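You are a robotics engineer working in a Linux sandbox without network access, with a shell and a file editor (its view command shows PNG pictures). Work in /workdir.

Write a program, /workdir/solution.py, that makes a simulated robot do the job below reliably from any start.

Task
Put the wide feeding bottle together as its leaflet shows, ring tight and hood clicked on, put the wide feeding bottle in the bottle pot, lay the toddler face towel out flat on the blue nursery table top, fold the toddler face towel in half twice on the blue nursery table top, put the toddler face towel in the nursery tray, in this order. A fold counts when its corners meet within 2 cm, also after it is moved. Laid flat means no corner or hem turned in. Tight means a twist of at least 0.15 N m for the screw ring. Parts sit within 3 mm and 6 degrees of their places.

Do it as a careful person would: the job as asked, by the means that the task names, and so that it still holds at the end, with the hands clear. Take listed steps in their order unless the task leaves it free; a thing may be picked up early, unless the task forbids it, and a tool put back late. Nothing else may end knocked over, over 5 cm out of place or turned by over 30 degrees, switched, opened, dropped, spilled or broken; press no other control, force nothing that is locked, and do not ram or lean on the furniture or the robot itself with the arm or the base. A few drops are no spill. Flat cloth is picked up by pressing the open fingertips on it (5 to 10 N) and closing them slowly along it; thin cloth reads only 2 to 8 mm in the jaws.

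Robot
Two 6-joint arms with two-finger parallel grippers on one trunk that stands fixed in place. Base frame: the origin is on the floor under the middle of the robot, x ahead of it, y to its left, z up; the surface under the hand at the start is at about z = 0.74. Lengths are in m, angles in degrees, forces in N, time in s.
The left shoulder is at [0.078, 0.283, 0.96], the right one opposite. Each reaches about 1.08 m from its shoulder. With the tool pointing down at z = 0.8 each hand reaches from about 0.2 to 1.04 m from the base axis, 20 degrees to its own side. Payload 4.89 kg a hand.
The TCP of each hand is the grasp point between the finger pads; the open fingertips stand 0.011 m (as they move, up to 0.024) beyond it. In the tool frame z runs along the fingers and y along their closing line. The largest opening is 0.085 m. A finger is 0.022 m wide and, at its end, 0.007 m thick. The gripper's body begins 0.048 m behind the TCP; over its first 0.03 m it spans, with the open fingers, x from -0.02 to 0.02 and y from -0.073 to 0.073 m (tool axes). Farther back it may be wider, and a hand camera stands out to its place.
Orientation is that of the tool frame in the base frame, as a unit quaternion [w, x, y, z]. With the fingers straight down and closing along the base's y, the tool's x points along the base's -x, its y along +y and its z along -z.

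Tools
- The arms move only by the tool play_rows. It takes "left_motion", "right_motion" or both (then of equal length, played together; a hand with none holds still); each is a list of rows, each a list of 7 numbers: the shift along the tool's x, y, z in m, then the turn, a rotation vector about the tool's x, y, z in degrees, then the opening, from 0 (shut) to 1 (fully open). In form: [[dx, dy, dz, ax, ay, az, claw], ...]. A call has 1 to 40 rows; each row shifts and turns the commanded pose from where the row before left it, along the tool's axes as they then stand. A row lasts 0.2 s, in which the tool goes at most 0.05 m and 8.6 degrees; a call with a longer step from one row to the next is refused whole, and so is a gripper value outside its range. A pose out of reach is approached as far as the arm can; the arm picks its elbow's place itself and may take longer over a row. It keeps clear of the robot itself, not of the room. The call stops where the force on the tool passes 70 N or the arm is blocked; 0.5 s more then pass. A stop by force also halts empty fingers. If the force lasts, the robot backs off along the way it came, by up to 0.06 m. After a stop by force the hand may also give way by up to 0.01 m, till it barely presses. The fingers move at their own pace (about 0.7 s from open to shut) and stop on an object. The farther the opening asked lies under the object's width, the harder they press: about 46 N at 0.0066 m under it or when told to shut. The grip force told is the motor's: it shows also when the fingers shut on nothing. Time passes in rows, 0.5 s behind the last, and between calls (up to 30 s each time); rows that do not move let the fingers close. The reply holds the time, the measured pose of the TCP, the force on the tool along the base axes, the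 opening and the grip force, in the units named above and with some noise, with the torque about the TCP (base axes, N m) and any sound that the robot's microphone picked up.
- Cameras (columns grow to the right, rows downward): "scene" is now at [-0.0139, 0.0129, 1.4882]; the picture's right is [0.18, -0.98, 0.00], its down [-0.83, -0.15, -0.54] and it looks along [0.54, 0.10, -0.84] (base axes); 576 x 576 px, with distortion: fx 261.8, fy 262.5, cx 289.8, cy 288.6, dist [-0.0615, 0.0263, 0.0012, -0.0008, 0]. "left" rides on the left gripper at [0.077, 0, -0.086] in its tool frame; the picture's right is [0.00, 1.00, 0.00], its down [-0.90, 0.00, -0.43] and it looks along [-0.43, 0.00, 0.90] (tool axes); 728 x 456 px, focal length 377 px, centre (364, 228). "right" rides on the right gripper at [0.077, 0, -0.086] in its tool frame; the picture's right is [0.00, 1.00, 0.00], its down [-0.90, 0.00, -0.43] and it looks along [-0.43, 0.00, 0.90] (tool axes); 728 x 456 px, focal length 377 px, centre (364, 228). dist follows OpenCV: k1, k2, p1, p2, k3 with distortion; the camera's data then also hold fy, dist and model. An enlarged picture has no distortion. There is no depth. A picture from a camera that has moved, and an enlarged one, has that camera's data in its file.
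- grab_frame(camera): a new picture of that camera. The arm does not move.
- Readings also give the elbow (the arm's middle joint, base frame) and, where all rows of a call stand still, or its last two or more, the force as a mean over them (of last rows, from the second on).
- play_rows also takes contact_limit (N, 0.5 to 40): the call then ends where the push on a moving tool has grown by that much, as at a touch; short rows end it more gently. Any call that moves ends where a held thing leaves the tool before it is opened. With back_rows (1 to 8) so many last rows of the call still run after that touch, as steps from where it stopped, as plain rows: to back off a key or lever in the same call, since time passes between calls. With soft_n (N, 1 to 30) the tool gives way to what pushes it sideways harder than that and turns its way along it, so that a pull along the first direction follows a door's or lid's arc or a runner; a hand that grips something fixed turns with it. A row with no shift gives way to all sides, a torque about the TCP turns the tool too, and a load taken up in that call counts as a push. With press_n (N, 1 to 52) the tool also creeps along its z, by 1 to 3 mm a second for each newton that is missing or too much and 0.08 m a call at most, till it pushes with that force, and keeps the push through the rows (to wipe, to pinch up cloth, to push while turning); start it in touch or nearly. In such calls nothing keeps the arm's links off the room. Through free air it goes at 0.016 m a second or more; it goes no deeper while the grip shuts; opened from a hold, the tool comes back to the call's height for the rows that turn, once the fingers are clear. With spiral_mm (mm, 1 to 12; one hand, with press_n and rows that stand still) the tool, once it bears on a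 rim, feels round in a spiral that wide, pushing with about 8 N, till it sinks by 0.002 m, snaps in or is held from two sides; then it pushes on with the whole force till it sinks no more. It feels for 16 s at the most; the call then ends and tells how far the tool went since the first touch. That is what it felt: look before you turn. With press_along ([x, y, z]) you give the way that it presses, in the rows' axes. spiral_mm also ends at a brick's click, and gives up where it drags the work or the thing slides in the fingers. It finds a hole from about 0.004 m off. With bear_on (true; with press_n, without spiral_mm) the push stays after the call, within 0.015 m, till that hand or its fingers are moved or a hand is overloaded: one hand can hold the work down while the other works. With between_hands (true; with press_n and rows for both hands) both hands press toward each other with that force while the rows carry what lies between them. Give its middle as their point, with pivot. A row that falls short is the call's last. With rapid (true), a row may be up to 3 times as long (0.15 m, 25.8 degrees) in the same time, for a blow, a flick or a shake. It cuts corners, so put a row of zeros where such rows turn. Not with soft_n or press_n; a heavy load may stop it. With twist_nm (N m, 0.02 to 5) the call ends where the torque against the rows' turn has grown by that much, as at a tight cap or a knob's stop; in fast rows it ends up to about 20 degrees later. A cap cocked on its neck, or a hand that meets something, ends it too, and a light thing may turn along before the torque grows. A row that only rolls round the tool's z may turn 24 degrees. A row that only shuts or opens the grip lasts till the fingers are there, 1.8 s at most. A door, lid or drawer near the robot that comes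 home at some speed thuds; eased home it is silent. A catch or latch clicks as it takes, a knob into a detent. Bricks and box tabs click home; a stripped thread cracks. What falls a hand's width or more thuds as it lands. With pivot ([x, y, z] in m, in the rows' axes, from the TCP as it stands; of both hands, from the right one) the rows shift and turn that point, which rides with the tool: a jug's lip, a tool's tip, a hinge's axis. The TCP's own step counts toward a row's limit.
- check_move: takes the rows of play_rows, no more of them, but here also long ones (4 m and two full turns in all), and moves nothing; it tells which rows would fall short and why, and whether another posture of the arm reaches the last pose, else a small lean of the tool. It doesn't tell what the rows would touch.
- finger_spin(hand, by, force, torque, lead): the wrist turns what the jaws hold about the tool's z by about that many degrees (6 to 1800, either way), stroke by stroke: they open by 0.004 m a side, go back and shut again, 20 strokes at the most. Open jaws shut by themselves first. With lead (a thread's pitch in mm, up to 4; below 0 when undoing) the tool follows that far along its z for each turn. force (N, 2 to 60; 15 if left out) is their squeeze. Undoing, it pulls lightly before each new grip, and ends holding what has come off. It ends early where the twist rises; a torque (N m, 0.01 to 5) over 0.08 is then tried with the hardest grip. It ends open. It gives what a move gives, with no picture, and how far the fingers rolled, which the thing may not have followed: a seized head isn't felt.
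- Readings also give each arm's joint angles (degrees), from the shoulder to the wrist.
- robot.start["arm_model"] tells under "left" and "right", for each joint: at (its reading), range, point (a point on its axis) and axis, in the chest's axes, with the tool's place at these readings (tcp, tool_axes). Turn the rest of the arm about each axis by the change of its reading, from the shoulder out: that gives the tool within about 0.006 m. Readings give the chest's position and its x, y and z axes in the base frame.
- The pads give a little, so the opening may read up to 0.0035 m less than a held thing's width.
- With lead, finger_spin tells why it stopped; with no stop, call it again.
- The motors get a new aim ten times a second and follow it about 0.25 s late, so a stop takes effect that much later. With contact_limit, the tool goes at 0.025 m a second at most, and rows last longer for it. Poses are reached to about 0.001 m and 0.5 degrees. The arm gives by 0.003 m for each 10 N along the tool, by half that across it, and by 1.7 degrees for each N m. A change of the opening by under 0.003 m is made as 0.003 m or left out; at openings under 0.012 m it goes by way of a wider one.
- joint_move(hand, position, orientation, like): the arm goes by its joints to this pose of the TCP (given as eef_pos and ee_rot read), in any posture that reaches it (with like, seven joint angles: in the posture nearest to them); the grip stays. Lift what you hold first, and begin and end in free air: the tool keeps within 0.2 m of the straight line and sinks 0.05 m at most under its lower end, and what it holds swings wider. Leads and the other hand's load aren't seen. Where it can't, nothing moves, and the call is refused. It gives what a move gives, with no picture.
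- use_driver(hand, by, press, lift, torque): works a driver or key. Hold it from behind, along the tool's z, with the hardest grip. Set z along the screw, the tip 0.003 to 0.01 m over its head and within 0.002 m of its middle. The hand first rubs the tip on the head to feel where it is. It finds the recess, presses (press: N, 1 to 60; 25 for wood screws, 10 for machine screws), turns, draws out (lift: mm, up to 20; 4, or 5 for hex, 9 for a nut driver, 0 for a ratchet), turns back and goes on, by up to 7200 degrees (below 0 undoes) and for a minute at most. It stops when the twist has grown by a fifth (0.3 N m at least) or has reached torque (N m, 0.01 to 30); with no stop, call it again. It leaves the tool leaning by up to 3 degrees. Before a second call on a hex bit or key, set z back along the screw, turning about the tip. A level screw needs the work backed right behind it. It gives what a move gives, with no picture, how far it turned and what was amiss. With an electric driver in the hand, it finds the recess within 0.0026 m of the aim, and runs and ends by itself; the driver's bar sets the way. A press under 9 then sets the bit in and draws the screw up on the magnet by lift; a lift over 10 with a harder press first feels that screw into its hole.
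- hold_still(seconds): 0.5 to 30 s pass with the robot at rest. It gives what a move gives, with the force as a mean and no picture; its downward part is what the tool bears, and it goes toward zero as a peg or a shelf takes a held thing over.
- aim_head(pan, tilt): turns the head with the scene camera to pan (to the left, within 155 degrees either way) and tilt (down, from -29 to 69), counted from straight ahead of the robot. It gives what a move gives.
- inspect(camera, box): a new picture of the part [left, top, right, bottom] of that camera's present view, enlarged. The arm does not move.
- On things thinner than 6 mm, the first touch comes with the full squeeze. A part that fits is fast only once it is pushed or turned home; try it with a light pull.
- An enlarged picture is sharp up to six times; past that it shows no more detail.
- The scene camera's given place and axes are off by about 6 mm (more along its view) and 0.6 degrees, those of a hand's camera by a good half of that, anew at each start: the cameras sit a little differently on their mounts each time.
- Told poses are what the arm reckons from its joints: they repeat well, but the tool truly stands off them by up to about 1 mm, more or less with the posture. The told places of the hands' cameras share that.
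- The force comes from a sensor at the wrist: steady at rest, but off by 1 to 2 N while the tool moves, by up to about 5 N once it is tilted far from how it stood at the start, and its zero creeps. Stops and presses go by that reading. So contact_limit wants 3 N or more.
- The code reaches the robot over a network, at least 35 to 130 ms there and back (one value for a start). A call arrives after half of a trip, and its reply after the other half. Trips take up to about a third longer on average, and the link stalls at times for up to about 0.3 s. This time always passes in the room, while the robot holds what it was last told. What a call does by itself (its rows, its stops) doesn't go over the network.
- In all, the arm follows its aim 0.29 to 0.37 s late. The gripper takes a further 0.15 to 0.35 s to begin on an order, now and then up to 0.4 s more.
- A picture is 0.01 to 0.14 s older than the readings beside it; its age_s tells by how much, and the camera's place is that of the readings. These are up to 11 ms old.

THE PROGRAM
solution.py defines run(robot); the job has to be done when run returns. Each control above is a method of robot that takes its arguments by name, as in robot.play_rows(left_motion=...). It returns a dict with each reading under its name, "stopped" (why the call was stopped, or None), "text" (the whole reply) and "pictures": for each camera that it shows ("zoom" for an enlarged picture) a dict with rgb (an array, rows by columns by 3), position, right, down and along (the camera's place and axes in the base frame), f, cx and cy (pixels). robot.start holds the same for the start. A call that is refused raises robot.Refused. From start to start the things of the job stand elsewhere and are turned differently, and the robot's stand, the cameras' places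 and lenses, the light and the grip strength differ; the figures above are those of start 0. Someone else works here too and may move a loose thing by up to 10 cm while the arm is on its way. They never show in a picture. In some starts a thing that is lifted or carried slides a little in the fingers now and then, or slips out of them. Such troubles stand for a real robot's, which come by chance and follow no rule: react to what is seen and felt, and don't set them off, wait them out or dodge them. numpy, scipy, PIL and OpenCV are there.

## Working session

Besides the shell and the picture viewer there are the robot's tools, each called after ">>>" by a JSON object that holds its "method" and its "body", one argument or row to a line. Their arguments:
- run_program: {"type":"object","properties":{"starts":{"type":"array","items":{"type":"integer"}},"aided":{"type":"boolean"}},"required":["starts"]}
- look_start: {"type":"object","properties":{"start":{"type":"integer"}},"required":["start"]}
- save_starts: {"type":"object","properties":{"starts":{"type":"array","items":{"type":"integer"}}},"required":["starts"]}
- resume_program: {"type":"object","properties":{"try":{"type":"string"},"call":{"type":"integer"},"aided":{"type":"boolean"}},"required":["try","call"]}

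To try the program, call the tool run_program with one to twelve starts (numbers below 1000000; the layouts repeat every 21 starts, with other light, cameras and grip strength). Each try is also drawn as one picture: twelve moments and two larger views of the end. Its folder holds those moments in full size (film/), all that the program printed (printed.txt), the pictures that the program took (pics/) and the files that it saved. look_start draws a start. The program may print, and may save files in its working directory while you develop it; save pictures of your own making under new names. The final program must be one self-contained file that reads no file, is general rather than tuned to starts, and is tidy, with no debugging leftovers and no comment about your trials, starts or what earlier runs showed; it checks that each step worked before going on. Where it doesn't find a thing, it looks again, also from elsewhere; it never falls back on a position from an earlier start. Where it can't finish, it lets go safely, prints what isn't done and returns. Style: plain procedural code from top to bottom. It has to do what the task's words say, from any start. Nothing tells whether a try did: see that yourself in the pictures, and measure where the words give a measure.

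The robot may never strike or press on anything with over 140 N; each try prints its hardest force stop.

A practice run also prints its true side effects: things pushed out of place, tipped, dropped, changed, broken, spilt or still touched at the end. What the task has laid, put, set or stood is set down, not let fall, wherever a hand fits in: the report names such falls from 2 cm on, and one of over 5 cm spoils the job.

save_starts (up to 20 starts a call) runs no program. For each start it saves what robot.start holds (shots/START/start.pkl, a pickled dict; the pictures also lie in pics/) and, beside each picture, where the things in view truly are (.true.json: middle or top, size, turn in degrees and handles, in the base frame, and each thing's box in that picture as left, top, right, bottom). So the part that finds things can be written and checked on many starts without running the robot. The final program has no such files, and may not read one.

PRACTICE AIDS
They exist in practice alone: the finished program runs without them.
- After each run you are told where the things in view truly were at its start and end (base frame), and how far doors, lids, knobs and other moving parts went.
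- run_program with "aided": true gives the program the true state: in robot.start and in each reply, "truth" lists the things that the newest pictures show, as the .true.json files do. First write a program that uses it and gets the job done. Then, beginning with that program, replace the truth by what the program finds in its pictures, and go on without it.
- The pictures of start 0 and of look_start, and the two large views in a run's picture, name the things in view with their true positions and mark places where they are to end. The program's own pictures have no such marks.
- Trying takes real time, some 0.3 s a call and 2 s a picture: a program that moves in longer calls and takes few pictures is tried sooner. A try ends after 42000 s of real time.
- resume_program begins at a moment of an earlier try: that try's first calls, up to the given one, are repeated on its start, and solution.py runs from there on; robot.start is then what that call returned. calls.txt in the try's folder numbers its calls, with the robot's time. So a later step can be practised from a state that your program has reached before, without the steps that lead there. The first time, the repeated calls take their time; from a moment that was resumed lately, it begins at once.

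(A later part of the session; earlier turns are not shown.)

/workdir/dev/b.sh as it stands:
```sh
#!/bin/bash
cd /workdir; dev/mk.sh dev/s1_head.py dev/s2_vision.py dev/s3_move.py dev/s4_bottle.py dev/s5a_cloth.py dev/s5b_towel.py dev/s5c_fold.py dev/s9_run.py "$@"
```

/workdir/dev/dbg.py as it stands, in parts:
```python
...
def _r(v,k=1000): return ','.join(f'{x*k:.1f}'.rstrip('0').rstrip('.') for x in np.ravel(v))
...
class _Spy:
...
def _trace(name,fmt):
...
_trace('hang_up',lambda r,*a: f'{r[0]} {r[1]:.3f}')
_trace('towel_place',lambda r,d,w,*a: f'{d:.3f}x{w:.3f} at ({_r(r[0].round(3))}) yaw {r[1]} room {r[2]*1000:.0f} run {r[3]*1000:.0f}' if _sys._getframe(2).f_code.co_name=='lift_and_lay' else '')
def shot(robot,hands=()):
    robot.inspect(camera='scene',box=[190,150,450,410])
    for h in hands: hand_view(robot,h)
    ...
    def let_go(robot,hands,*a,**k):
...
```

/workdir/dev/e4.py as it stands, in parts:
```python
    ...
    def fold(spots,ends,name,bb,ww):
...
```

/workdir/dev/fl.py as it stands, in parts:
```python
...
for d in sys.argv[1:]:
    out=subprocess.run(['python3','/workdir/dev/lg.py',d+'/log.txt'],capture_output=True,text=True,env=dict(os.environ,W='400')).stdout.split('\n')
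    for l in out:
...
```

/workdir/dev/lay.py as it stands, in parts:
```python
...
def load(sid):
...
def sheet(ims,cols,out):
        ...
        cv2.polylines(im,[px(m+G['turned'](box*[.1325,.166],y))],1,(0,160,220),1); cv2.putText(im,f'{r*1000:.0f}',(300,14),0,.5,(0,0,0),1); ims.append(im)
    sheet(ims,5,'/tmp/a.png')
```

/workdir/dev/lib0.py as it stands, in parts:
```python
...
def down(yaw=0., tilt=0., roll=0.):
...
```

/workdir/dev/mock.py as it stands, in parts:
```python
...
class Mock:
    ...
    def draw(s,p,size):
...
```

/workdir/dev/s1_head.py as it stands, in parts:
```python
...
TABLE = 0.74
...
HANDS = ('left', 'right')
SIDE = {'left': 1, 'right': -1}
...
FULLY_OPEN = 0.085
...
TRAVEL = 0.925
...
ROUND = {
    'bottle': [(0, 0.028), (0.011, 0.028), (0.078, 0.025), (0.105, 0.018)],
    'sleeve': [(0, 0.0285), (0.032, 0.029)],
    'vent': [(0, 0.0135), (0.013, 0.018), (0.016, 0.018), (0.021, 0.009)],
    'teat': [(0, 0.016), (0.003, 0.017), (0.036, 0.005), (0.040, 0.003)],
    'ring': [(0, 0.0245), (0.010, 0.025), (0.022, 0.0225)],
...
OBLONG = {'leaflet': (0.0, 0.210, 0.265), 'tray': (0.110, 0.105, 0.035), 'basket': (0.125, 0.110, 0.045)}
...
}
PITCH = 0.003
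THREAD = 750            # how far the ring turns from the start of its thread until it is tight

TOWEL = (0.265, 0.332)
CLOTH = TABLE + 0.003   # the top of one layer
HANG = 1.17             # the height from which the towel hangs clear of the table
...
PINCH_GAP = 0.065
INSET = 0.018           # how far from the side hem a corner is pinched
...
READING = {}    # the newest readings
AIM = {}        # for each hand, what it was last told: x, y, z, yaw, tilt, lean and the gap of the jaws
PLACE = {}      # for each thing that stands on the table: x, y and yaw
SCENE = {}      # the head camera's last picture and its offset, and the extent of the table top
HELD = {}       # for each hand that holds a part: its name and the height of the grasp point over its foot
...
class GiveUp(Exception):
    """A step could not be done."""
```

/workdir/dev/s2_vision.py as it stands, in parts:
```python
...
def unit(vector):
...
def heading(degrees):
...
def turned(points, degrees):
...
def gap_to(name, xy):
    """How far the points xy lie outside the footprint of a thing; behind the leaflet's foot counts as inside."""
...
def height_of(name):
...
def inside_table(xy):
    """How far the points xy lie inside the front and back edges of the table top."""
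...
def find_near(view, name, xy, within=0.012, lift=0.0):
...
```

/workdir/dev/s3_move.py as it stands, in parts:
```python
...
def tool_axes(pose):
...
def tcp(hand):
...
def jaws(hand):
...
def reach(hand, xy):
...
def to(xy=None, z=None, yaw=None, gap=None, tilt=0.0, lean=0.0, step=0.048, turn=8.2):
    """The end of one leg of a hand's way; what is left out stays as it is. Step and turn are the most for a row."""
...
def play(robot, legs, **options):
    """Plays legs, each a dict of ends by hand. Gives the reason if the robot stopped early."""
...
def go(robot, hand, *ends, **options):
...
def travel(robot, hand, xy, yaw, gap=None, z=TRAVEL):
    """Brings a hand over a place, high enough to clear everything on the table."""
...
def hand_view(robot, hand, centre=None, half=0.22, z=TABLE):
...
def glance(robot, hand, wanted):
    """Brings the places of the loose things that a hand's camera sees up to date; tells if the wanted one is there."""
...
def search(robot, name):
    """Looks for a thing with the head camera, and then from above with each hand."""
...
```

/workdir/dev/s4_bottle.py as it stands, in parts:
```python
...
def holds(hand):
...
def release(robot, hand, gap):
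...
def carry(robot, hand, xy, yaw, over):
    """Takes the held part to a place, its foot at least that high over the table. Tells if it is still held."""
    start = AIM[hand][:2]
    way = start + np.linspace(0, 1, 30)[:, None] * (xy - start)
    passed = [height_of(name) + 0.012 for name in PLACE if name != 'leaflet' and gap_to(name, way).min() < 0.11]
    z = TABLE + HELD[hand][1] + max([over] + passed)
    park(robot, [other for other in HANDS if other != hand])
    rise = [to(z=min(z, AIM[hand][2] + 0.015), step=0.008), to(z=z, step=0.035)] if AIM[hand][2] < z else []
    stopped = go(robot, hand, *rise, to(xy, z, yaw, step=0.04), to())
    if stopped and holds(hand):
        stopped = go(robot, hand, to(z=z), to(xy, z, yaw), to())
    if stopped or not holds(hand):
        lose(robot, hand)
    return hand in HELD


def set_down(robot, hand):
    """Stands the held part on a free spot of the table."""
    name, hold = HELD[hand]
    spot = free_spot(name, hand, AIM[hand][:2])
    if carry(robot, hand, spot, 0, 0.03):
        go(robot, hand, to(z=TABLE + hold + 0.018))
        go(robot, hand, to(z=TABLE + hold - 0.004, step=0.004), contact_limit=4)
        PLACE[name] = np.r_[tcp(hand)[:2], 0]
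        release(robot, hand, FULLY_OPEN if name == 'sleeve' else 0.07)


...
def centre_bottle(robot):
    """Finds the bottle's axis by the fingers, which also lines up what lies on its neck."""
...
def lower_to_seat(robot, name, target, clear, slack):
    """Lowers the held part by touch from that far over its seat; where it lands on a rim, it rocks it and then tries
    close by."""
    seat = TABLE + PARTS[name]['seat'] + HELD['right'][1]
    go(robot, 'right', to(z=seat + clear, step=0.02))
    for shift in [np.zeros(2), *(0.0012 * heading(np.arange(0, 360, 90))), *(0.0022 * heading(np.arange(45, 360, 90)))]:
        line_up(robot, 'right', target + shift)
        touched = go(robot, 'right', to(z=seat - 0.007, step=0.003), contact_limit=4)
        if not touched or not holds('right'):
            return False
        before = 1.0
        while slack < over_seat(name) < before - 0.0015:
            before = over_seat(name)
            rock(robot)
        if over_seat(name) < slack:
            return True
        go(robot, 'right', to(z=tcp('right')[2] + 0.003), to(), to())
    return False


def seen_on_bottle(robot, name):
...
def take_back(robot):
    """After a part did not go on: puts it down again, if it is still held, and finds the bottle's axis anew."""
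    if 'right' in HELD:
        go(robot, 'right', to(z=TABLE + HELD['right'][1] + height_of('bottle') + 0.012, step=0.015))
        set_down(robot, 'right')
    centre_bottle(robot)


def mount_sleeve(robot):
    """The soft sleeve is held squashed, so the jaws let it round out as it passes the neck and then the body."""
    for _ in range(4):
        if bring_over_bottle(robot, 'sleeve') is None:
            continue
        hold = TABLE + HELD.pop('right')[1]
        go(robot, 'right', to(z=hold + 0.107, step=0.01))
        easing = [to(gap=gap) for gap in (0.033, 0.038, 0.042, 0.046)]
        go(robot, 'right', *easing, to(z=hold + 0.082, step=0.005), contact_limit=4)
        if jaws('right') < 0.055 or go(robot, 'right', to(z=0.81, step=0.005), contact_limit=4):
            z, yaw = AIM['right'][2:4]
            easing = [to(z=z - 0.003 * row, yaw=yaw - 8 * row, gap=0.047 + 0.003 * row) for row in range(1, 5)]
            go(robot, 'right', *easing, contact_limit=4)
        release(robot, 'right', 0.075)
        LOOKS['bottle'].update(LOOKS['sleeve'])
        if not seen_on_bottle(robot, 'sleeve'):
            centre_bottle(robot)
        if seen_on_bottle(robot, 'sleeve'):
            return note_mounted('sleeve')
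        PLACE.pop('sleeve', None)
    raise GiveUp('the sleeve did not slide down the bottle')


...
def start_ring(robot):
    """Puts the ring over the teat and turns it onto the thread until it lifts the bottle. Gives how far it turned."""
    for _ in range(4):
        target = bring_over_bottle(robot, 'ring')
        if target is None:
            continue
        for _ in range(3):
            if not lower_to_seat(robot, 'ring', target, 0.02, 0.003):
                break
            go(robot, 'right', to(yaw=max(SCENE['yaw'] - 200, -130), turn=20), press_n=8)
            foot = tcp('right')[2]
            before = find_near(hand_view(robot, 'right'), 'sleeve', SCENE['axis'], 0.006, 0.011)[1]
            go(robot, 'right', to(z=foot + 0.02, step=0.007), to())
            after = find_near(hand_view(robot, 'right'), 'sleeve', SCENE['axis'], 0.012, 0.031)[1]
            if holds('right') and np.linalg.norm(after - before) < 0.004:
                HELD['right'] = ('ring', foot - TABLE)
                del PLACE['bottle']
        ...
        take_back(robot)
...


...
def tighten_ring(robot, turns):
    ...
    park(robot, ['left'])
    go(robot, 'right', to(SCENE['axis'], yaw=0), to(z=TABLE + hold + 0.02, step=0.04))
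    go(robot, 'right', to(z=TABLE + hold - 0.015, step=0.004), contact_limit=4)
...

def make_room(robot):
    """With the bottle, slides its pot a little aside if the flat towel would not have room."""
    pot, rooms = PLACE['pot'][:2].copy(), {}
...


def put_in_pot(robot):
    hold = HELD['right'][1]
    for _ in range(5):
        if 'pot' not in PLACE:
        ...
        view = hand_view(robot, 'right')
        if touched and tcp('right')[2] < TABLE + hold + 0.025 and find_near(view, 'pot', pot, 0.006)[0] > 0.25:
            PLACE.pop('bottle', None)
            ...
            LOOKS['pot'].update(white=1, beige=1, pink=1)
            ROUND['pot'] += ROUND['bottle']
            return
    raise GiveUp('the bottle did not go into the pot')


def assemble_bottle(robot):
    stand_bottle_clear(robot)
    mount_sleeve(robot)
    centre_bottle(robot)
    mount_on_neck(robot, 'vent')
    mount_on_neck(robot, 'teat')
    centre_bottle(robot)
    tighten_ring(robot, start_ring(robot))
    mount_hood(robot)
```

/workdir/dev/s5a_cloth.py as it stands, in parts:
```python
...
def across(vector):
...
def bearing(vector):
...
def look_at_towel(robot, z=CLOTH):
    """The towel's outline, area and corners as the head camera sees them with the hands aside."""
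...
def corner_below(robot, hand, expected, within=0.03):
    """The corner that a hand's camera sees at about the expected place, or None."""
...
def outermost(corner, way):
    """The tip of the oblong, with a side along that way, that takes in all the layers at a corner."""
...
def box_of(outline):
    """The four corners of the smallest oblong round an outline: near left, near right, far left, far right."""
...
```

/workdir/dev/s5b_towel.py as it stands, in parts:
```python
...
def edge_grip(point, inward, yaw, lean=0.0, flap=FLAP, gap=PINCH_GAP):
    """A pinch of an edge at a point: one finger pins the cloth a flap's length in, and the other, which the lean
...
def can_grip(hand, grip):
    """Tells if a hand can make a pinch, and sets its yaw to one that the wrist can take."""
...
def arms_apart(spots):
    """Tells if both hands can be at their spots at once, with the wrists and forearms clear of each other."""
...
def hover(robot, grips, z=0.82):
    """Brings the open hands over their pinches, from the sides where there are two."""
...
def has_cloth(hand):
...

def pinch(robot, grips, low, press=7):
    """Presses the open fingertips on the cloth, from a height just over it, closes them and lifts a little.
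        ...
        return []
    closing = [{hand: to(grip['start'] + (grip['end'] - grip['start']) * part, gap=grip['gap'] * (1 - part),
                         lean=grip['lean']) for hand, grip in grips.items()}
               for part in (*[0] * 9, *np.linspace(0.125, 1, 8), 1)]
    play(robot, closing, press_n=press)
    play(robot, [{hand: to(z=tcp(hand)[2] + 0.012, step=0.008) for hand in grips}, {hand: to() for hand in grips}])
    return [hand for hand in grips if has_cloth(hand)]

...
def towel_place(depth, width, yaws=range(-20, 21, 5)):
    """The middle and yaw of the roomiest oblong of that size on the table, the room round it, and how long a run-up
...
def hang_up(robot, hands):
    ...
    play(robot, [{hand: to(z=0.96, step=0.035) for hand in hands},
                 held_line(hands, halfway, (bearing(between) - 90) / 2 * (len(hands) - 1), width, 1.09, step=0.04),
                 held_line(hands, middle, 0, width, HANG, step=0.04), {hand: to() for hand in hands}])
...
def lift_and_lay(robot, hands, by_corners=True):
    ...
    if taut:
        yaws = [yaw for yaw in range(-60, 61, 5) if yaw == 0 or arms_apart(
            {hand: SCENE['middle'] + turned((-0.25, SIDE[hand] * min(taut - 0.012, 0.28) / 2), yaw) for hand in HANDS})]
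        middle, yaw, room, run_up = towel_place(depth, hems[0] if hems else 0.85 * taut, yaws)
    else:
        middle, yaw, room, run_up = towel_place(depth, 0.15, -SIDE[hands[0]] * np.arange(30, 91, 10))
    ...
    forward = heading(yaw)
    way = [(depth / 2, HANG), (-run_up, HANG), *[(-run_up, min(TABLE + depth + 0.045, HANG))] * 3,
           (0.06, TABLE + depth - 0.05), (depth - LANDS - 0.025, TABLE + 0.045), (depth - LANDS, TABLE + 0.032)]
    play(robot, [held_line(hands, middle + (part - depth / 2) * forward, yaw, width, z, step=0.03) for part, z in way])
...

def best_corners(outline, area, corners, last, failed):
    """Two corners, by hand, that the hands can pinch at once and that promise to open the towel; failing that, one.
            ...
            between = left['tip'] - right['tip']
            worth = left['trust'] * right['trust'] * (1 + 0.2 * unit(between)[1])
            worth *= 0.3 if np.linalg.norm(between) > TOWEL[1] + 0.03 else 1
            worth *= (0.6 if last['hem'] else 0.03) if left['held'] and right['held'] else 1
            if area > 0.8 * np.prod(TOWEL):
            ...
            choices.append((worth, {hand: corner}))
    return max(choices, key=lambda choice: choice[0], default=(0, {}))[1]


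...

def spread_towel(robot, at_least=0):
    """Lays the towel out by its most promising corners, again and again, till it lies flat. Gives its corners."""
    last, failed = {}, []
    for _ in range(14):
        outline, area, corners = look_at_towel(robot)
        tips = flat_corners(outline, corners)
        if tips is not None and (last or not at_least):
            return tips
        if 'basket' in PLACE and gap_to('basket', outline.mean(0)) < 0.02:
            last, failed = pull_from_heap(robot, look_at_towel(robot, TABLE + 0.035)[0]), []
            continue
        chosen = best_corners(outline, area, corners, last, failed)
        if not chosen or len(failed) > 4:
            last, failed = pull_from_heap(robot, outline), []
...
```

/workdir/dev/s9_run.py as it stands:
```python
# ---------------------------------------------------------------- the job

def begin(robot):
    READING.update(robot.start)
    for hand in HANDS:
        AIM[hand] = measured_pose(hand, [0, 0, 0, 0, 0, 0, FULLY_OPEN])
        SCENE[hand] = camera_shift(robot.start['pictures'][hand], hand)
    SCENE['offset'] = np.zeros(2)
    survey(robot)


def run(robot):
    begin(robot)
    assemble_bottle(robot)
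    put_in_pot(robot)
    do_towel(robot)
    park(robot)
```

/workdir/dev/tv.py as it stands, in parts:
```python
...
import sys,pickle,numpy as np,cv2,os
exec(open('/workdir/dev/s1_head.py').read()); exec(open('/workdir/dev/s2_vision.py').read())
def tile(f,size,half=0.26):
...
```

```bash
cd /workdir; cp -r dev /tmp/dev_bak7; python3 - <<'E'
def edit(f,*pairs):
    s=open('/workdir/dev/'+f).read()
    for a,b in pairs:
        assert s.count(a)==1,(f,a,s.count(a)); s=s.replace(a,b)
    open('/workdir/dev/'+f,'w').write(s)
s=open('/workdir/dev/s4_bottle.py').read()
old_room=s[s.index('def make_room(robot):'):s.index('def put_in_pot(robot):')]
edit('s1_head.py',("PITCH = 0.003\n","SLIDE = 0.03            # how far a part may have slid down in the jaws\nPITCH = 0.003\n"))
edit('s4_bottle.py',
("height_of(name) + 0.012 for name in PLACE","height_of(name) + SLIDE + 0.005 for name in PLACE"),
("""    if carry(robot, hand, spot, 0, 0.03):
        go(robot, hand, to(z=TABLE + hold + 0.018))""","""    if carry(robot, hand, spot, 0, SLIDE + 0.01):
        go(robot, hand, to(z=TABLE + hold + SLIDE))"""),
("""    go(robot, 'right', to(z=seat + clear, step=0.02))""","""    go(robot, 'right', to(z=seat + clear, step=0.005), contact_limit=4)"""),
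("""height_of('bottle') + 0.012, step=0.015))""","""height_of('bottle') + SLIDE, step=0.015))"""),
("""        hold = TABLE + HELD.pop('right')[1]
        go(robot, 'right', to(z=hold + 0.107, step=0.01))
""","""        hold = TABLE + HELD['right'][1]
        if go(robot, 'right', to(z=hold + 0.107, step=0.005), contact_limit=3):
            take_back(robot)
            continue
"""),
("""        if not seen_on_bottle(robot, 'sleeve'):
            centre_bottle(robot)
""","""        if not seen_on_bottle(robot, 'sleeve'):
            level_sleeve(robot)
            centre_bottle(robot)
"""),
("""def mount_sleeve(robot):""",'''def level_sleeve(robot):
    """Squeezes a sleeve level that has stuck askew on the bottle's shoulder, so that it slides on down."""
    fit, xy = find_near(hand_view(robot, 'right'), 'sleeve', SCENE['axis'], 0.03, 0.068)
    if fit > 0.35:
        go(robot, 'right', to(xy, yaw=SCENE['yaw'], gap=FULLY_OPEN), to(z=0.875))
        go(robot, 'right', to(z=0.828, step=0.005), contact_limit=4)
        go(robot, 'right', to(gap=0.05), to(gap=0.08), to(yaw=SCENE['yaw'] - 90, turn=23), to(), to(gap=0.05))
        PLACE['bottle'][:2] = xy
        release(robot, 'right', 0.08)


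def mount_sleeve(robot):'''),
("to(z=TABLE + hold + 0.02, step=0.04))","to(z=TABLE + hold + SLIDE, step=0.04))"),
(old_room,'''def way_aside():
    """A way along the table's front edge that takes the pot off the towel's patch, or None if it is off it."""
    pot = PLACE.pop('pot')
    middle = towel_place(*TOWEL)[0]
    PLACE['pot'], pot = pot, pot[:2].copy()
    forward = heading(SCENE['edge'][2])
    front = pot - forward * (inside_table(pot) - 0.042)
    best = (abs((pot - middle) @ across(forward)) + 0.04, None)
    for shift in np.arange(-0.45, 0.45, 0.01) if best[0] < 0.28 else ():
        spot = front + shift * across(forward)
        passed = np.r_[np.linspace(pot, front, 10)[1:], np.linspace(front, spot, 30)]
        aside = min(abs((spot - middle) @ across(forward)), 0.33) - 0.02 * abs(shift) - 0.005 * (shift > 0)
        free = all(gap_to(name, passed).min() > 0.04 for name in OBLONG if name in PLACE)
        if free and aside > best[0] and 0.3 < reach('right', spot) < 0.84:
            best = (aside, [pot, front, spot])
    return best[1]


def slide_pot(robot, way):
    """Draws the pot along a way by the bottle, which the right hand holds in it."""
    z, beyond = tcp('right')[2], way[-1] + 0.005 * unit(way[-1] - way[-2])
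    go(robot, 'right', to(z=z + 0.003), *[to(spot, step=0.012) for spot in (*way[1:-1], beyond, way[-1])], to())
    go(robot, 'right', to(z=z - 0.004, step=0.003), contact_limit=4)
    PLACE['pot'][:2] = way[-1]


'''),
("""def put_in_pot(robot):
""",'''def put_in_pot(robot):
    """Stands the bottle in the pot, and slides that aside if it is in the towel's way. Gives the way that it went."""
'''),
("tcp('right')[2] < TABLE + hold + 0.025 and","tcp('right')[2] < TABLE + hold + SLIDE and"),
("""            make_room(robot)
            release""","""            way = way_aside()
            if way:
                slide_pot(robot, way)
            release"""),
("""            ROUND['pot'] += ROUND['bottle']
            return
    raise GiveUp('the bottle did not go into the pot')
""",'''            ROUND['pot'] += ROUND['bottle']
            return way
    raise GiveUp('the bottle did not go into the pot')


def return_pot(robot, way):
    """Slides the pot back to where it stood."""
    for _ in range(5):
        if 'pot' not in PLACE:
            search(robot, 'pot')
        travel(robot, 'right', PLACE['pot'][:2], 0, 0.08, 0.98)
        if not glance(robot, 'right', 'pot'):
            del PLACE['pot']
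            continue
        pot = PLACE['pot'][:2].copy()
        if np.linalg.norm(pot - way[0]) < 0.02:
            return
        go(robot, 'right', to(pot), to(z=0.935))
        if not go(robot, 'right', to(z=TABLE + 0.142, step=0.005), contact_limit=4):
            go(robot, 'right', to(gap=0))
            HELD['right'] = ('hood', 0.142)
            if holds('right'):
                slide_pot(robot, way[::-1] if np.linalg.norm(pot - way[0]) > 0.06 else [pot, way[0]])
        release(robot, 'right', 0.08)
    raise GiveUp('the pot is not back in its place')
'''))
edit('s5b_towel.py',
("""    closing = [{hand: to(grip['start'] + (grip['end'] - grip['start']) * part, gap=grip['gap'] * (1 - part),
                         lean=grip['lean']) for hand, grip in grips.items()}
               for part in (*[0] * 9, *np.linspace(0.125, 1, 8), 1)]
    play(robot, closing, press_n=press)
""","""    for _ in range(3):
        play(robot, [{hand: to() for hand in grips}] * 6, press_n=7)
        if all(READING[hand + '_contact_force'][2] > 4 for hand in grips):
            break
    closing = [{hand: to(grip['start'] + (grip['end'] - grip['start']) * part, gap=grip['gap'] * (1 - part),
                         lean=grip['lean']) for hand, grip in grips.items()} for part in (*np.linspace(0, 1, 9), 1)]
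    play(robot, closing, press_n=7)
"""),
("def pinch(robot, grips, low, press=7):","def pinch(robot, grips, low):"),
("(bearing(between) - 90) / 2 * (len(hands) - 1)","bearing(-across(between)) / 2 * (len(hands) - 1)"),
("""        yaws = [yaw for yaw in range(-60, 61, 5) if yaw == 0 or arms_apart(
            {hand: SCENE['middle'] + turned((-0.25, SIDE[hand] * min(taut - 0.012, 0.28) / 2), yaw) for hand in HANDS})]
        middle, yaw, room, run_up = towel_place(depth, hems[0] if hems else 0.85 * taut, yaws)
""","""        middle, yaw, room, run_up = towel_place(depth, hems[0] if hems else 0.85 * taut)
"""),
("""    way = [(depth / 2, HANG), (-run_up, HANG), *[(-run_up, min(TABLE + depth + 0.045, HANG))] * 3,
           (0.06, TABLE + depth - 0.05),""","""    way = [(depth / 2, HANG), (-run_up, HANG), *[(-run_up, min(TABLE + depth + (0 if hems else 0.045), HANG))] * 3,
           (0.055, TABLE + depth - 0.055),"""),
("""def best_corners(outline, area, corners, last, failed):""","""def best_corners(outline, area, corners, last, failed, tried):"""),
("""    What trailed in the last laying is likely one of the towel's own corners; where a pinch has failed counts less.\"\"\"""",
"""    What trailed in the last laying is likely one of the towel's own corners; where a pinch has failed counts less,
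    and so does a choice that has been tried before.\"\"\""""),
("(1 + 0.2 * unit(between)[1])","(1 + 0.4 * unit(between)[1])"),
("(0.6 if last['hem'] else 0.03)","(0.15 if last['hem'] else 0.03)"),
("""    return max(choices, key=lambda choice: choice[0], default=(0, {}))[1]
""","""    for at, (worth, chosen) in enumerate(choices):
        for before in tried:
            if before.keys() == chosen.keys() and all(
                    np.linalg.norm(before[hand]['tip'] - chosen[hand]['tip']) < 0.045 for hand in chosen):
                choices[at] = (0.4 * choices[at][0], chosen)
    return max(choices, key=lambda choice: choice[0], default=(0, {}))[1]
"""),
("""    last, failed = {}, []
    for _ in range(14):""","""    last, failed, tried = {}, [], []
    for _ in range(24):"""),
("""        if 'basket' in PLACE and gap_to('basket', outline.mean(0)) < 0.02:""","""        if any(gap_to(name, outline.mean(0)) < 0.02 for name in ('basket', 'tray') if name in PLACE):"""),
("""        chosen = best_corners(outline, area, corners, last, failed)
""","""        chosen = best_corners(outline, area, corners, last, failed, tried)
        tried.append(chosen)
"""),
("def spread_towel(robot, at_least=0):","def spread_towel(robot, anew):"),
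("(last or not at_least)","(last or not anew)"),
)
E
cat > dev/s5c_fold.py <<'E'


# ---------------------------------------------------------------- folding the towel

def hem_grips(tips, inward):
    """Pinches, by hand, at both ends of the hem between a left and a right corner, and whether both can be made."""
    hem = unit(tips[1] - tips[0])
    grips = {hand: edge_grip(tip + INSET * SIDE[hand] * hem, inward, bearing(SIDE[hand] * hem))
             for hand, tip in zip(HANDS, tips)}
    return grips, all([can_grip(hand, grip) for hand, grip in grips.items()])


def swing_over(robot, stays, insets, way, length, layers):
    """Folds the pinched hem over, in an arc low enough to leave the rest where it lies. Halfway each hand looks at the
    corner that it heads for, which also tells how much of the towel's length the pinch has gathered."""
    starts = {hand: tcp(hand)[:2] for hand in stays}
    rest, beyond = LANDING[layers]

    def follow(arc):
        legs = [{} for _ in arc]
        for hand, start in starts.items():
            flap = length - (stays[hand] - start) @ way
            change = stays[hand] + insets[hand] - (flap + beyond) * way - start
            for leg, (part, rise) in zip(legs, arc):
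                leg[hand] = to(start + part * change, TABLE + rest + rise * (length - 0.07), step=0.018)
        return not play(robot, legs) and all(map(has_cloth, stays))

    kept = follow([(0.15, 0.15), (0.4, 0.27), (0.6, 0.27), (0.6, 0.27)])
    seen = {hand: corner_below(robot, hand, tip, 0.04) for hand, tip in stays.items()}
    stays = {hand: outermost(seen[hand], way) if seen[hand] else tip for hand, tip in stays.items()}
    sound = all(seen[hand] and 0.025 < length - (stays[hand] - starts[hand]) @ way < 0.075 for hand in stays)
    kept = follow([(0.85, 0.14), (1, 0), (1, 0)]) and kept
    let_go(robot, stays, PINCH_GAP)
    return kept and sound


def folded_box(robot, depth, width, layers):
    """The corners, in the order of box_of, if the towel lies as a tidy oblong of about that size; else None."""
    outline, area, _ = look_at_towel(robot, CLOTH + 0.0025 * layers)
    box = box_of(outline)
    sides = np.linalg.norm(box[[2, 1]] - box[0], axis=1)
    return box if np.abs(sides - 0.008 - (depth, width)).max() < 0.025 and area > 0.85 * sides.prod() else None


def fold_lengthwise(robot, tips, depth):
    """Folds the flat towel with both hands, its far hem onto the near one or else the other way. The upper layer is
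    put down a little to the right, since the second fold will push its left end out. Gives the row of box_of in which
    the towel's own corners then lie, or None."""
    pairs = tips.reshape(2, 2, 2)
    hem = unit((pairs[:, 1] - pairs[:, 0]).sum(0))
    for row in (0, 1):
        stays, moves = pairs[row], pairs[1 - row]
        way = unit((stays - moves).sum(0))
        grips, possible = hem_grips(moves, way)
        if possible and hem_grips(stays - 0.025 * way, -way)[1]:
            break
    else:
        return None
    hover(robot, grips)
    seen = [corner_below(robot, hand, tip) for hand, tip in zip(HANDS, moves)]
    if None in seen:
        return None
    grips = hem_grips(np.array([outermost(corner, way) for corner in seen]), way)[0]
    if len(pinch(robot, grips, TABLE + 0.033)) < 2:
        return let_go(robot, HANDS, PINCH_GAP)
    insets = {hand: (INSET * SIDE[hand] + SKEW) * hem for hand in HANDS}
    return row if swing_over(robot, dict(zip(HANDS, stays)), insets, way, depth, 1) else None


def fold_across(robot, depth, width, row):
    """Folds the left end of the strip onto its right end, with one hand that takes both layers."""
    for attempt in range(4):
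        box = folded_box(robot, depth / 2, width, 2)
        if box is None:
            return False
        tips, creases = box.reshape(2, 2, 2)[[row, 1 - row]]
        way, inset = unit(tips[1] - tips[0]), 0.45 * (creases - tips).mean(0)
        hand = 'left' if reach('left', tips[1] + inset) < max(0.85, reach('right', tips[0] + inset)) else 'right'
        grip = edge_grip(tips[0] + inset, way, bearing(inset), 6 + attempt, 0.05, 0.07)
        can_grip(hand, grip)
        hover(robot, {hand: grip}, 0.83)
        seen = corner_below(robot, hand, tips[0])
        if seen is None:
            continue
        for key in ('start', 'end'):
            grip[key] = grip[key] + outermost(seen, way) - tips[0]
        if pinch(robot, {hand: grip}, TABLE + 0.038) and jaws(hand) > 0.007:
            return swing_over(robot, {hand: tips[1]}, {hand: inset}, way, width, 2)
        let_go(robot, [hand], grip['gap'])
    return False


def lay_folded(robot, length, middle, yaw, floor, lean=28):
    """Lifts the folded towel by its last fold and lays it down, loose ends first. The hand leans back as far as makes
    up for how the layers shift on each other in the bend."""
    back, hang = heading(yaw + 90), length - 0.03
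    lean *= np.sign(AIM['right'][5])
    end = middle + back * (length / 2 - 0.03)
    start, high = end - back * (hang + 0.02), TABLE + hang + 0.08
    if 'pot' in PLACE and gap_to('pot', np.linspace(AIM['right'][:2], start, 20)).min() < 0.09:
        high += height_of('pot') - 0.06
    go(robot, 'right', to(AIM['right'][:2] - heading(AIM['right'][3] + 90) * hang / 2, TABLE + hang, step=0.015),
       to(z=high, step=0.03), to(start, high, yaw, lean=lean, step=0.03), to(), to(), to(z=floor + hang + 0.006, step=0.015),
       to(start + 0.03 * back, floor + hang - 0.019, lean=lean, step=0.015), to(end, floor + 0.046, lean=lean, step=0.015), to())
    kept = has_cloth('right')
    out = AIM['right'][:3] - 0.06 * tool_axes(AIM['right'])[:, 2]
    go(robot, 'right', to(gap=0.04), to(out, out[2], lean=lean, step=0.012), to(out, TRAVEL))
    return kept


def grip_folded(robot, depth, width):
    """Pinches all the layers at the last fold. Gives the folded towel's length, or None."""
    for _ in range(3):
        box = folded_box(robot, depth / 2, width / 2, 4)
        if box is None:
            return None
        left, right = box[::2].mean(0), box[1::2].mean(0)
        grip = edge_grip(left, unit(right - left), bearing(across(right - left)), 10, 0.06, FULLY_OPEN)
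        hover(robot, {'right': grip}, 0.83)
        if pinch(robot, {'right': grip}, TABLE + 0.045) and jaws('right') > 0.0085:
            return np.linalg.norm(right - left)
        let_go(robot, ['right'], FULLY_OPEN)
    return None


def put_in_tray(robot, depth, width):
    length = grip_folded(robot, depth, width)
    if length is None or not lay_folded(robot, length, PLACE['tray'][:2], (PLACE['tray'][2] + 45) % 90 - 45, TABLE + 0.004):
        return False
    box = folded_box(robot, depth / 2, width / 2, 6)
    return box is not None and gap_to('tray', box).max() < 0.012


def do_towel(robot):
    for attempt in range(5):
        tips = spread_towel(robot, attempt > 0)
        depth, width = TOWEL[::1 if np.linalg.norm(tips[0] - tips[2]) < np.linalg.norm(tips[0] - tips[1]) else -1]
        row = fold_lengthwise(robot, tips, depth)
        if row is not None and fold_across(robot, depth, width, row) and put_in_tray(robot, depth, width):
            return
    raise GiveUp('the towel is not folded in the tray')
E
python3 - <<'E'
s=open('/workdir/dev/s1_head.py').read()
s=s.replace("""let go

READING""","""let go
SKEW = 0.014            # half of how far the second fold pushes its inner layer out
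# For a fold of one layer and of two: the height of the hand as it lets go, and how much further on than the length of
# the gathered flap the hem then comes to lie.
LANDING = {1: (0.039, -0.015), 2: (0.052, 0.009)}

READING""")
open('/workdir/dev/s1_head.py','w').write(s)
s=open('/workdir/dev/s9_run.py').read()
s=s.replace("""    put_in_pot(robot)
    do_towel(robot)
""","""    way = put_in_pot(robot)
    do_towel(robot)
    if way:
        return_pot(robot, way)
""")
open('/workdir/dev/s9_run.py','w').write(s)
s=open('/workdir/dev/dbg.py').read()
s=s.replace("def shot(robot","""_trace('box_of',lambda r,o: f"{_r(np.linalg.norm(r[[2,1]]-r[0],axis=1))} fill {cv2.contourArea(o.astype(np.float32))/np.linalg.norm(r[[2,1]]-r[0],axis=1).prod():.2f}" if _sys._getframe(2).f_code.co_name in('folded_box','flat_corners') else '')
for _n in('fold_lengthwise','fold_across','put_in_tray','way_aside'): _trace(_n,lambda r,*a: f'=> {r}'.replace('array',''))
def shot(robot""")
open('/workdir/dev/dbg.py','w').write(s)
E
cat > /tmp/t.py <<'E'
import sys; sys.path.insert(0,'/workdir/dev'); from lay import *
ims=[]
for s in range(21):
    load(s); w=G['way_aside'](); im=draw(s)
    if w:
        G['PLACE']['pot'][:2]=w[-1]; cv2.polylines(im,[px(w)],0,(150,0,150),1); cv2.circle(im,tuple(map(int,px(w[-1]))),10,(150,0,150),1)
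    for size,c in(((.265,.332),(0,160,220)),((.332,.265),(0,0,220))):
        m,y,r,ru=G['towel_place'](*size); box=np.array([[-1,-1],[1,-1],[1,1],[-1,1]])
        cv2.polylines(im,[px(m+G['turned'](box*size/2,y))],1,c,1); cv2.putText(im,f'{r*1000:.0f}/{ru*1000:.0f}',(170 if c[1] else 270,14),0,.5,c,1)
    ims.append(im)
sheet(ims,5,'/tmp/a.png')
E
python3 /tmp/t.py
```

```text
(no output)
```

View /tmp/a.png

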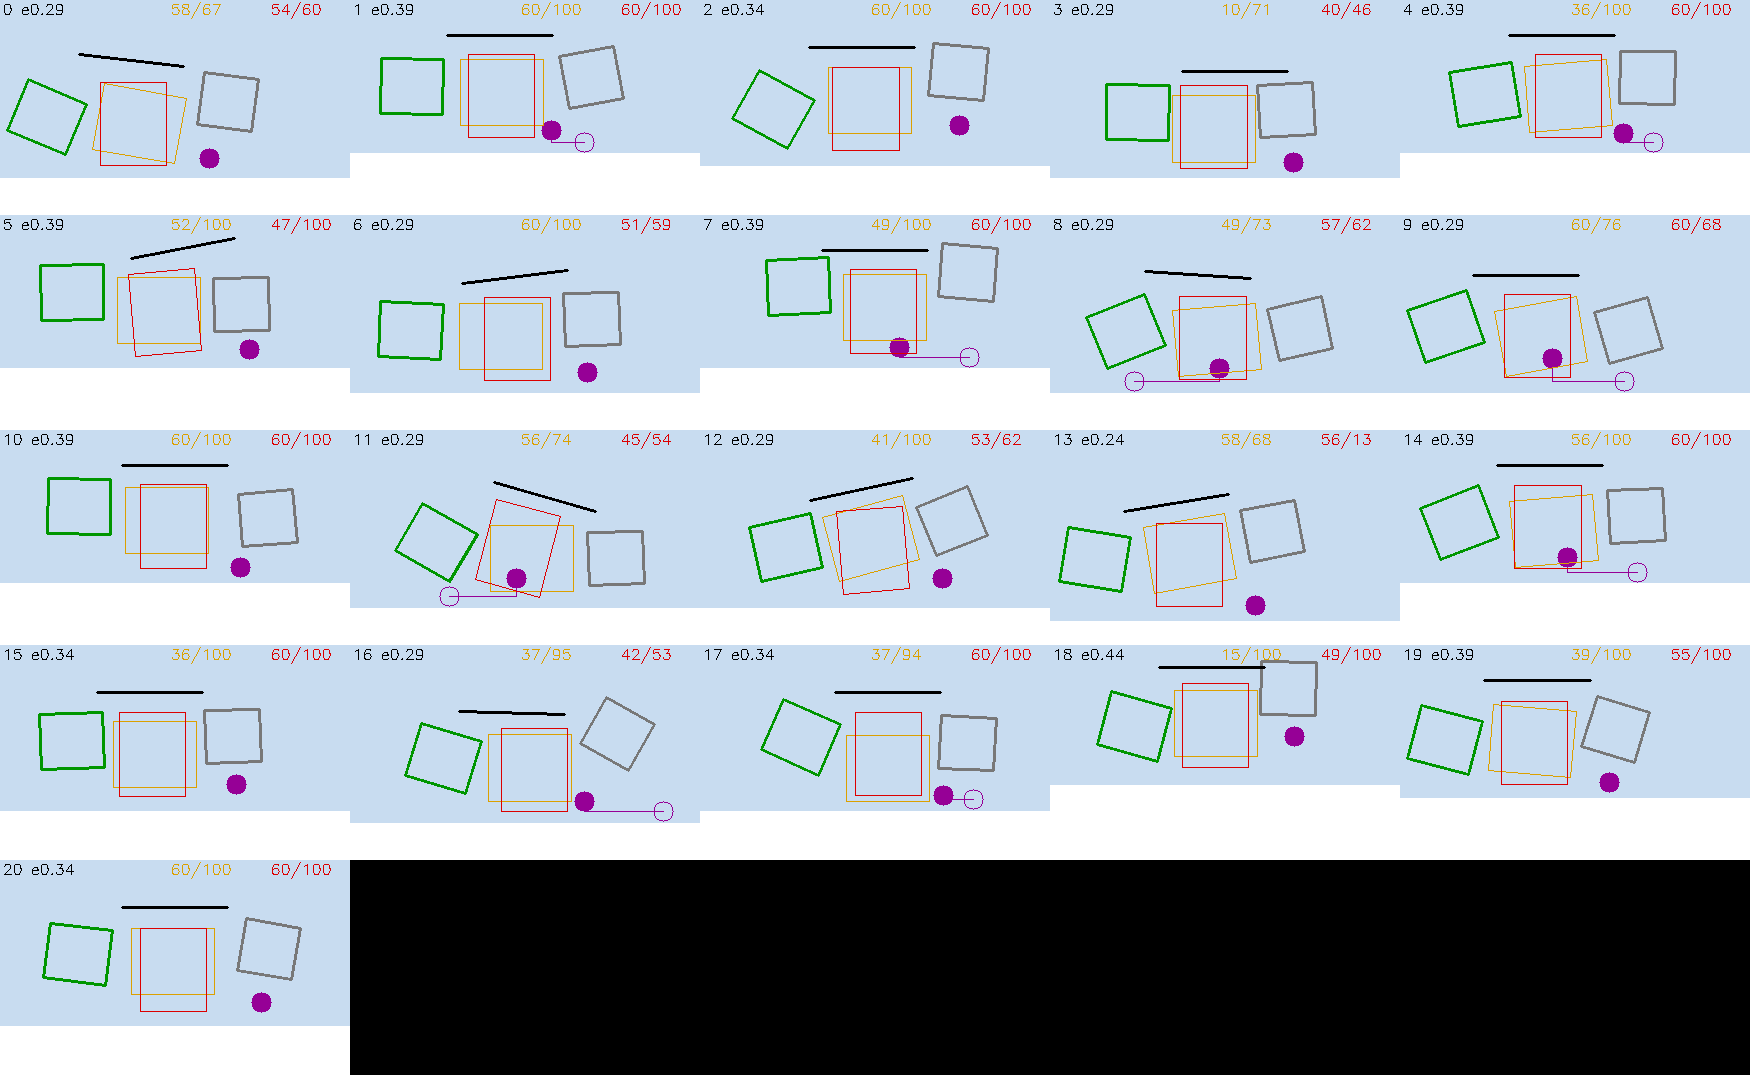

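```bash
cd /workdir
cat dev/kin.py; sed -n 1,117p dev/mock.py | cut -c1-200
```

```text
import numpy as np,pickle
from scipy.spatial.transform import Rotation as Rot
M=pickle.load(open('/workdir/shots/0/start.pkl','rb'))['arm_model']
def fk(h,q):
    m=M[h]; R=np.eye(3); t=np.array([0,0,0.96]); pts=[];ax=[]
    for i in range(7):
        p=np.array(m['point'][i]);a=np.array(m['axis'][i])
        pts.append(R@p+t);ax.append(R@a)
        if i==2: continue
        r=Rot.from_rotvec(a/np.linalg.norm(a)*np.radians(q[i]-m['at'][i])).as_matrix()
        t=t+R@(p-r@p);R=R@r
    return R@np.array(m['tcp'])+t,R@np.array(m['tool_axes']).T,np.array(pts),np.array(ax)
def ik(h,q,p,R):
    q=np.array(q,float)
    for it in range(60):
        a,A,pts,ax=fk(h,q)
        e=np.r_[p-a,0.3*Rot.from_matrix(R@A.T).as_rotvec()]
        if np.linalg.norm(e)<1e-4: break
        J=np.vstack([np.cross(ax,a-pts).T,0.3*ax.T])
        d=J.T@np.linalg.solve(J@J.T+1e-4*np.eye(6),e)
        q+=np.degrees(d*min(1,0.2/np.abs(d).max()))
        q=np.clip(q,*np.array(M[h]['range']).T)
    return q,np.linalg.norm(e)
def down(yaw=0., tilt=0., roll=0.):
    return Rot.from_euler('z',yaw,degrees=True).as_matrix()@np.diag([-1.,1,-1])@Rot.from_euler('y',tilt,degrees=True).as_matrix()@Rot.from_euler('x',roll,degrees=True).as_matrix()
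def walk(h,p,R,q=None,n=20):
    q=M[h]['at'] if q is None else q
    a,A,_,_=fk(h,q); rv=Rot.from_matrix(A.T@R).as_rotvec()
    for s in np.linspace(0,1,n+1)[1:]:
        q,e=ik(h,q,a+(np.array(p)-a)*s,A@Rot.from_rotvec(rv*s).as_matrix())
    return q,e
if __name__=='__main__':
    np.set_printoptions(precision=3,suppress=True,linewidth=200)
    for P in ([0.5,0,1.0],[0.55,-0.05,1.0],[0.45,0.0,1.0]):
      for yaw in (-45,-60,-75,-90):
        for tilt in (-90,-75):
            q,e=walk('left',P,down(yaw,tilt)); a,A,pts,ax=fk('left',q)
            print(P,yaw,tilt,'err %.4f'%e,np.round(q),'elbow',pts[3],'w1',pts[4],'w2',pts[5])
    for h,s in(('right',1),):
      for z in (0.76,0.95,1.1,1.2):
        out=[]
        for y in (-0.1,0,0.1,0.2,0.3,0.4):
            xs=[x for x in np.arange(0.3,1.0,0.02) if walk(h,[x,y*s,z],down(),n=3)[1]<1e-3]
            out.append((y,round(float(max(xs)),2) if xs else None))
        print(h,z,out)
"""crude stand-in for the robot (kinematics, flat-colour pictures, toy grips), to catch crashes and bad rows before a real try"""
import sys,pickle,json,copy,os,importlib.util,numpy as np,cv2
from scipy.spatial.transform import Rotation as Rot
sys.path.insert(0,'/workdir/dev'); import kin,data
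class Refused(Exception): pass
N=dict(bottle='wide feeding bottle',sleeve='grip sleeve',vent='air vent',teat='amber teat',ring='screw ring',hood='teat hood',pot='bottle pot')
READS=dict(bottle=.036,sleeve=.027,vent=.0352,teat=.017,ring=.049,hood=.049); SEAT=dict(sleeve=.011,vent=.0925,teat=.11,ring=.1,hood=.107)
def col(m,h): a,b=m.HUES[h]; k=1.3 if h in('white','beige','yellow') else 1; return (105*np.exp(a)*k*0.8,128*k*0.8,140*np.exp(b)*k*0.8)
class Mock:
    Refused=Refused
    def __init__(s,sid,m):
        s.m=m; s.prof=copy.deepcopy(m.ROUND); s.start=pickle.load(open(f'/workdir/shots/{sid}/start.pkl','rb')); s.t=0; s.n=0; s.sid=sid
        s.T=data.all_truth(sid); s.th={k:np.r_[s.T[v]['centre'][:2],0.] for k,v in N.items()}; s.on=[]; s.held={}; s.tw=0
        s.front=s.T['blue nursery table top']['top']
        s.leaf=s.T.get('bottle leaflet') or dict(centre=[s.front[0]+0.2,s.front[1]],yaw=-90)
        s.P={h:np.array(s.start[h+'_eef_pos']) for h in('left','right')}
        s.R={h:Rot.from_quat(np.roll(s.start[h+'_ee_rot'],-1)).as_matrix() for h in s.P}; s.o={h:0.085 for h in s.P}
        s.q={h:np.array(s.start[h+'_joint angles']) for h in s.P}
        c=np.array(s.T['toddler face towel']['centre'][:2]); s.towel=c+np.array([[-.07,-.07],[.07,-.07],[.07,.07],[-.07,.07]])
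    def rep(s,**k):
        d={a:b for a,b in s.start.items() if a!='pictures'}; d['pictures']={}; d['time']=s.t; d['text']='time: 0'; s.n+=1
        for h in s.P:
            d[h+'_eef_pos']=s.P[h].tolist(); d[h+'_ee_rot']=np.roll(Rot.from_matrix(s.R[h]).as_quat(),1).tolist(); d[h+'_opening']=s.o[h]; d[h+'_joint angles']=s.q[h].tolist()
        d.update(k); return d
    def grip(s,h,w):
        if h in s.held:
            k,_=s.held[h]
            if w<=s.o[h]+0.002: return
            del s.held[h]
            if k in SEAT and k not in s.on:
                if np.linalg.norm(s.th[k][:2]-s.th['bottle'][:2])<0.005: s.on.append(k)
                else: s.th[k][2]=0
        s.o[h]=w
        for k in ['hood','ring','bottle','sleeve','vent','teat']:
            if k in s.on and k in('sleeve','vent','teat'): continue
            p=s.th[k]
            if np.linalg.norm(p[:2]-s.P[h][:2])<0.012 and w<READS[k] and 0<s.P[h][2]-.74-p[2]<s.prof[k][-1][0]+0.02 and s.R[h][2,2]<-0.9:
                s.held[h]=(k,s.P[h][2]-.74-p[2]); s.o[h]=READS[k]; return
        if s.R[h][2,2]>-0.5 and w<0.05: s.o[h]=0.05
        elif w<0.004 and s.P[h][2]<0.83 or w<0.004 and s.cloth.get(h): s.o[h]=0.005; s.cloth[h]=True
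        else:
            if s.cloth.get(h) and w>0.03 and s.P[h][2]<0.8 and s.t>s.last+3:
                s.last=s.t; s.stage+=1; c=s.P[h][:2]; L,R=s.P['left'][:2],s.P['right'][:2]; T=s.towel
                if s.stage==1: s.towel=c+np.array([[.03,0],[-.06,.12],[-.16,0.03],[-.09,-.11]])
                if s.stage==2: u=(L-R)/np.linalg.norm(L-R); f=np.array([u[1],-u[0]]); m=(L+R)/2+.026*f; s.towel=np.array([m+u*.166,m-u*.166,m-u*.166-f*.265,m+u*.166-f*.265])
                if s.stage==3: s.towel=np.array([T[0],T[1],(T[1]+T[2])/2,(T[0]+T[3])/2]) if abs(c[0]-T[0,0])<abs(c[0]-T[3,0]) else np.array([(T[0]+T[3])/2,(T[1]+T[2])/2,T[2],T[3]])
                if s.stage==4: s.towel=np.array([(T[0]+T[1])/2,T[1],T[2],(T[2]+T[3])/2])
                if s.stage==5: s.towel=T-T.mean(0)+s.T['nursery tray']['centre'][:2]
            s.cloth[h]=False
    stage=0; last=0
    cloth={}
    def play_rows(s,left_motion=None,right_motion=None,rapid=False,**k):
        if left_motion and right_motion: assert len(left_motion)==len(right_motion)
        stop=None; text=''; json.dumps([left_motion,right_motion,k]); assert not(rapid and k.get('press_n'))
        for h,m in(('left',left_motion),('right',right_motion)):
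            if not m: continue
            assert 1<=len(m)<=40; worst=0; bad=0
            for r in m:
                r=np.array(r); f=3 if rapid else 1
                assert np.linalg.norm(r[:3])<=0.05*f and 0<=r[6]<=1,r
                assert np.linalg.norm(r[3:6])<=(24 if np.abs(r[[0,1,3,4]]).max()<1e-6 and abs(r[2])<3e-4 and not rapid else 8.6*f),r
                s.P[h]=s.P[h]+s.R[h]@r[:3]; s.R[h]=s.R[h]@Rot.from_rotvec(r[3:6],degrees=True).as_matrix(); s.grip(h,r[6]*0.085)
                s.q[h],e=kin.ik(h,s.q[h],s.P[h],s.R[h]); bad=bad if worst>0.002 else (s.P[h].round(3),s.q[h].round()); worst=max(worst,e)
                if 'contact_limit' in k: s.t+=max(0,np.linalg.norm(r[:3])/0.025-0.2)
                if h in s.held:
                    n,hold=s.held[h]; base=SEAT[n] if n in s.on or n in SEAT and np.linalg.norm(s.P[h][:2]-s.th['bottle'][:2])<0.005 else 0
                    if 'contact_limit' in k and s.P[h][2]<.74+hold+base: s.P[h][2]=.74+hold+base; stop="touch; the commanded pose now lies on the row's line"
                    s.th[n]=np.r_[s.P[h][:2],s.P[h][2]-.74-hold]
                    if k.get('press_n') and n in('ring','hood') and n not in s.on and base: s.on.append(n); text='heard: snap'*(n=='hood')
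                    if n in s.on: s.th['bottle']=s.th[n]-[0,0,SEAT[n]]
                for n in s.on: s.th[n]=s.th['bottle']+[0,0,SEAT[n]]
                if stop: break
            if k.get('press_n'):
                if h not in s.held: s.P[h][2]=0.766; s.grip(h,m[-1][6]*0.085)
                s.P[h][2]-=0.00044*k['press_n']*0
                s.sink={**getattr(s,'sink',{}),h:0.00044*k['press_n']}
            if worst>0.002:
                s.q[h]=kin.walk(h,s.P[h],s.R[h])[0]; sys.stderr.write(f'{s.sid}: call {s.n} {h} out of reach {worst:.3f} {bad}\n')
        if k.get('contact_limit')==3 and left_motion and right_motion:
            m=(s.P['left']+s.P['right'])/2; u=s.P['left']-m; u*=0.15/np.linalg.norm(u); s.P['left']=m+u; s.P['right']=m-u; stop='touch; measured'
        if 'twist_nm' in k:
            s.tw+=1; stop='torque; the commanded pose is now the measured one' if s.tw in(1,3) else None
        s.t+=0.2*len(left_motion or right_motion)+0.7
        r=s.rep(stopped=stop,text=text)
        for h,d in getattr(s,'sink',{}).items(): s.P[h][2]-=d
        s.sink={}
        return r
    def draw(s,p,size):
        m=s.m; im=np.zeros((*size,3),np.uint8); im[:]=col(m,'beige'); a=np.linspace(0,6.283,40)
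        def fill(pts,h,hull=True):
            u=np.vstack([m.pixels(p,xy,.74+z) for xy,z in pts]); u=np.round(np.clip(u,-2e4,2e4)*8).astype(np.int32); cv2.fillPoly(im,[cv2.convexHull(u) if hull else u],col(m,h),8,3)
        box=np.array([[-1,-1],[1,-1],[1,1],[-1,1]]); fine=np.vstack([np.linspace(box[i],box[(i+1)%4],20) for i in range(4)])
        if 'dist' in p or p['f']>400: fill([(s.front[:2]+fine*[.365,.67],0)],'table',False)
        else: im[:]=col(m,'table')
        y=s.leaf['yaw']+90; foot=s.leaf['centre'][:2]-0.0965*m.heading(y)
        for z0,z1 in((0,.06),(.06,.12)): fill([(foot+m.turned([[z/2,-.21],[z/2,.21]],y),z) for z in(z0,z1)],'white')
        for n,h,k in(('nursery tray','white','tray'),('small towel basket','green','basket')):
            t=s.T[n]; fill([(t['centre'][:2]+m.turned(box*t['size'][:2]/2,t['yaw']),z) for z in(0,t['size'][2])],h)
        fill([(np.vstack([np.linspace(s.towel[i],s.towel[(i+1)%4],8) for i in range(4)]),0.003)],'yellow',False)
        for n in sorted(s.th,key=lambda n:(s.th[n][2]>0,s.th[n][2]-1e-3*np.linalg.norm(s.th[n][:2]-p['position'][:2]))):
            C=[(s.th[n][:2]+r*np.c_[np.cos(a),np.sin(a)],h+s.th[n][2]) for h,r in s.prof[n]]
            for A,B in zip(C,C[1:]): fill([A,B],dict(bottle='beige',sleeve='green',vent='blue',teat='yellow',ring='pink',hood='white',pot='purple')[n])
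        return dict(p,rgb=im)
    def cam(s,c):
        p=dict(s.start['pictures'][c])
        if c!='scene': R=s.R[c]; p.update(position=s.P[c]+R@[.077,0,-.086],right=R[:,1],down=R@[-.9028,0,-.43],along=R@[-.43,0,.9028])
        return p
    def grab_frame(s,camera): s.t+=.1; p=s.cam(camera); return dict(pictures={camera:s.draw(p,p['rgb'].shape[:2])})
    def inspect(s,camera,box):
        json.dumps(box); p=s.cam(camera); p.pop('dist',0); p.pop('fy',0); k=576/(box[2]-box[0]); assert 0<=box[0]<box[2]<=728 and 0<=box[1]<box[3]<=576,box
        p.update(f=p['f']*k,cx=(p['cx']-box[0])*k,cy=(p['cy']-box[1])*k); return dict(pictures={'zoom':s.draw(p,(576,576))})
    def hold_still(s,seconds): s.t+=seconds+0.5; return s.rep()
if __name__=='__main__':
    for sid in sys.argv[1:]:
        os.system(f'rm -rf /tmp/mock/{sid}'); os.makedirs(f'/tmp/mock/{sid}'); os.chdir(f'/tmp/mock/{sid}')
        sp=importlib.util.spec_from_file_location('sol','/workdir/solution.py'); m=importlib.util.module_from_spec(sp); sp.loader.exec_module(m)
        m.camera_shift=lambda *a:np.zeros(3); r=Mock(int(sid),m); m.run(r); print(sid,'done',r.n,'calls',round(r.t),'s',r.on,flush=True)
```

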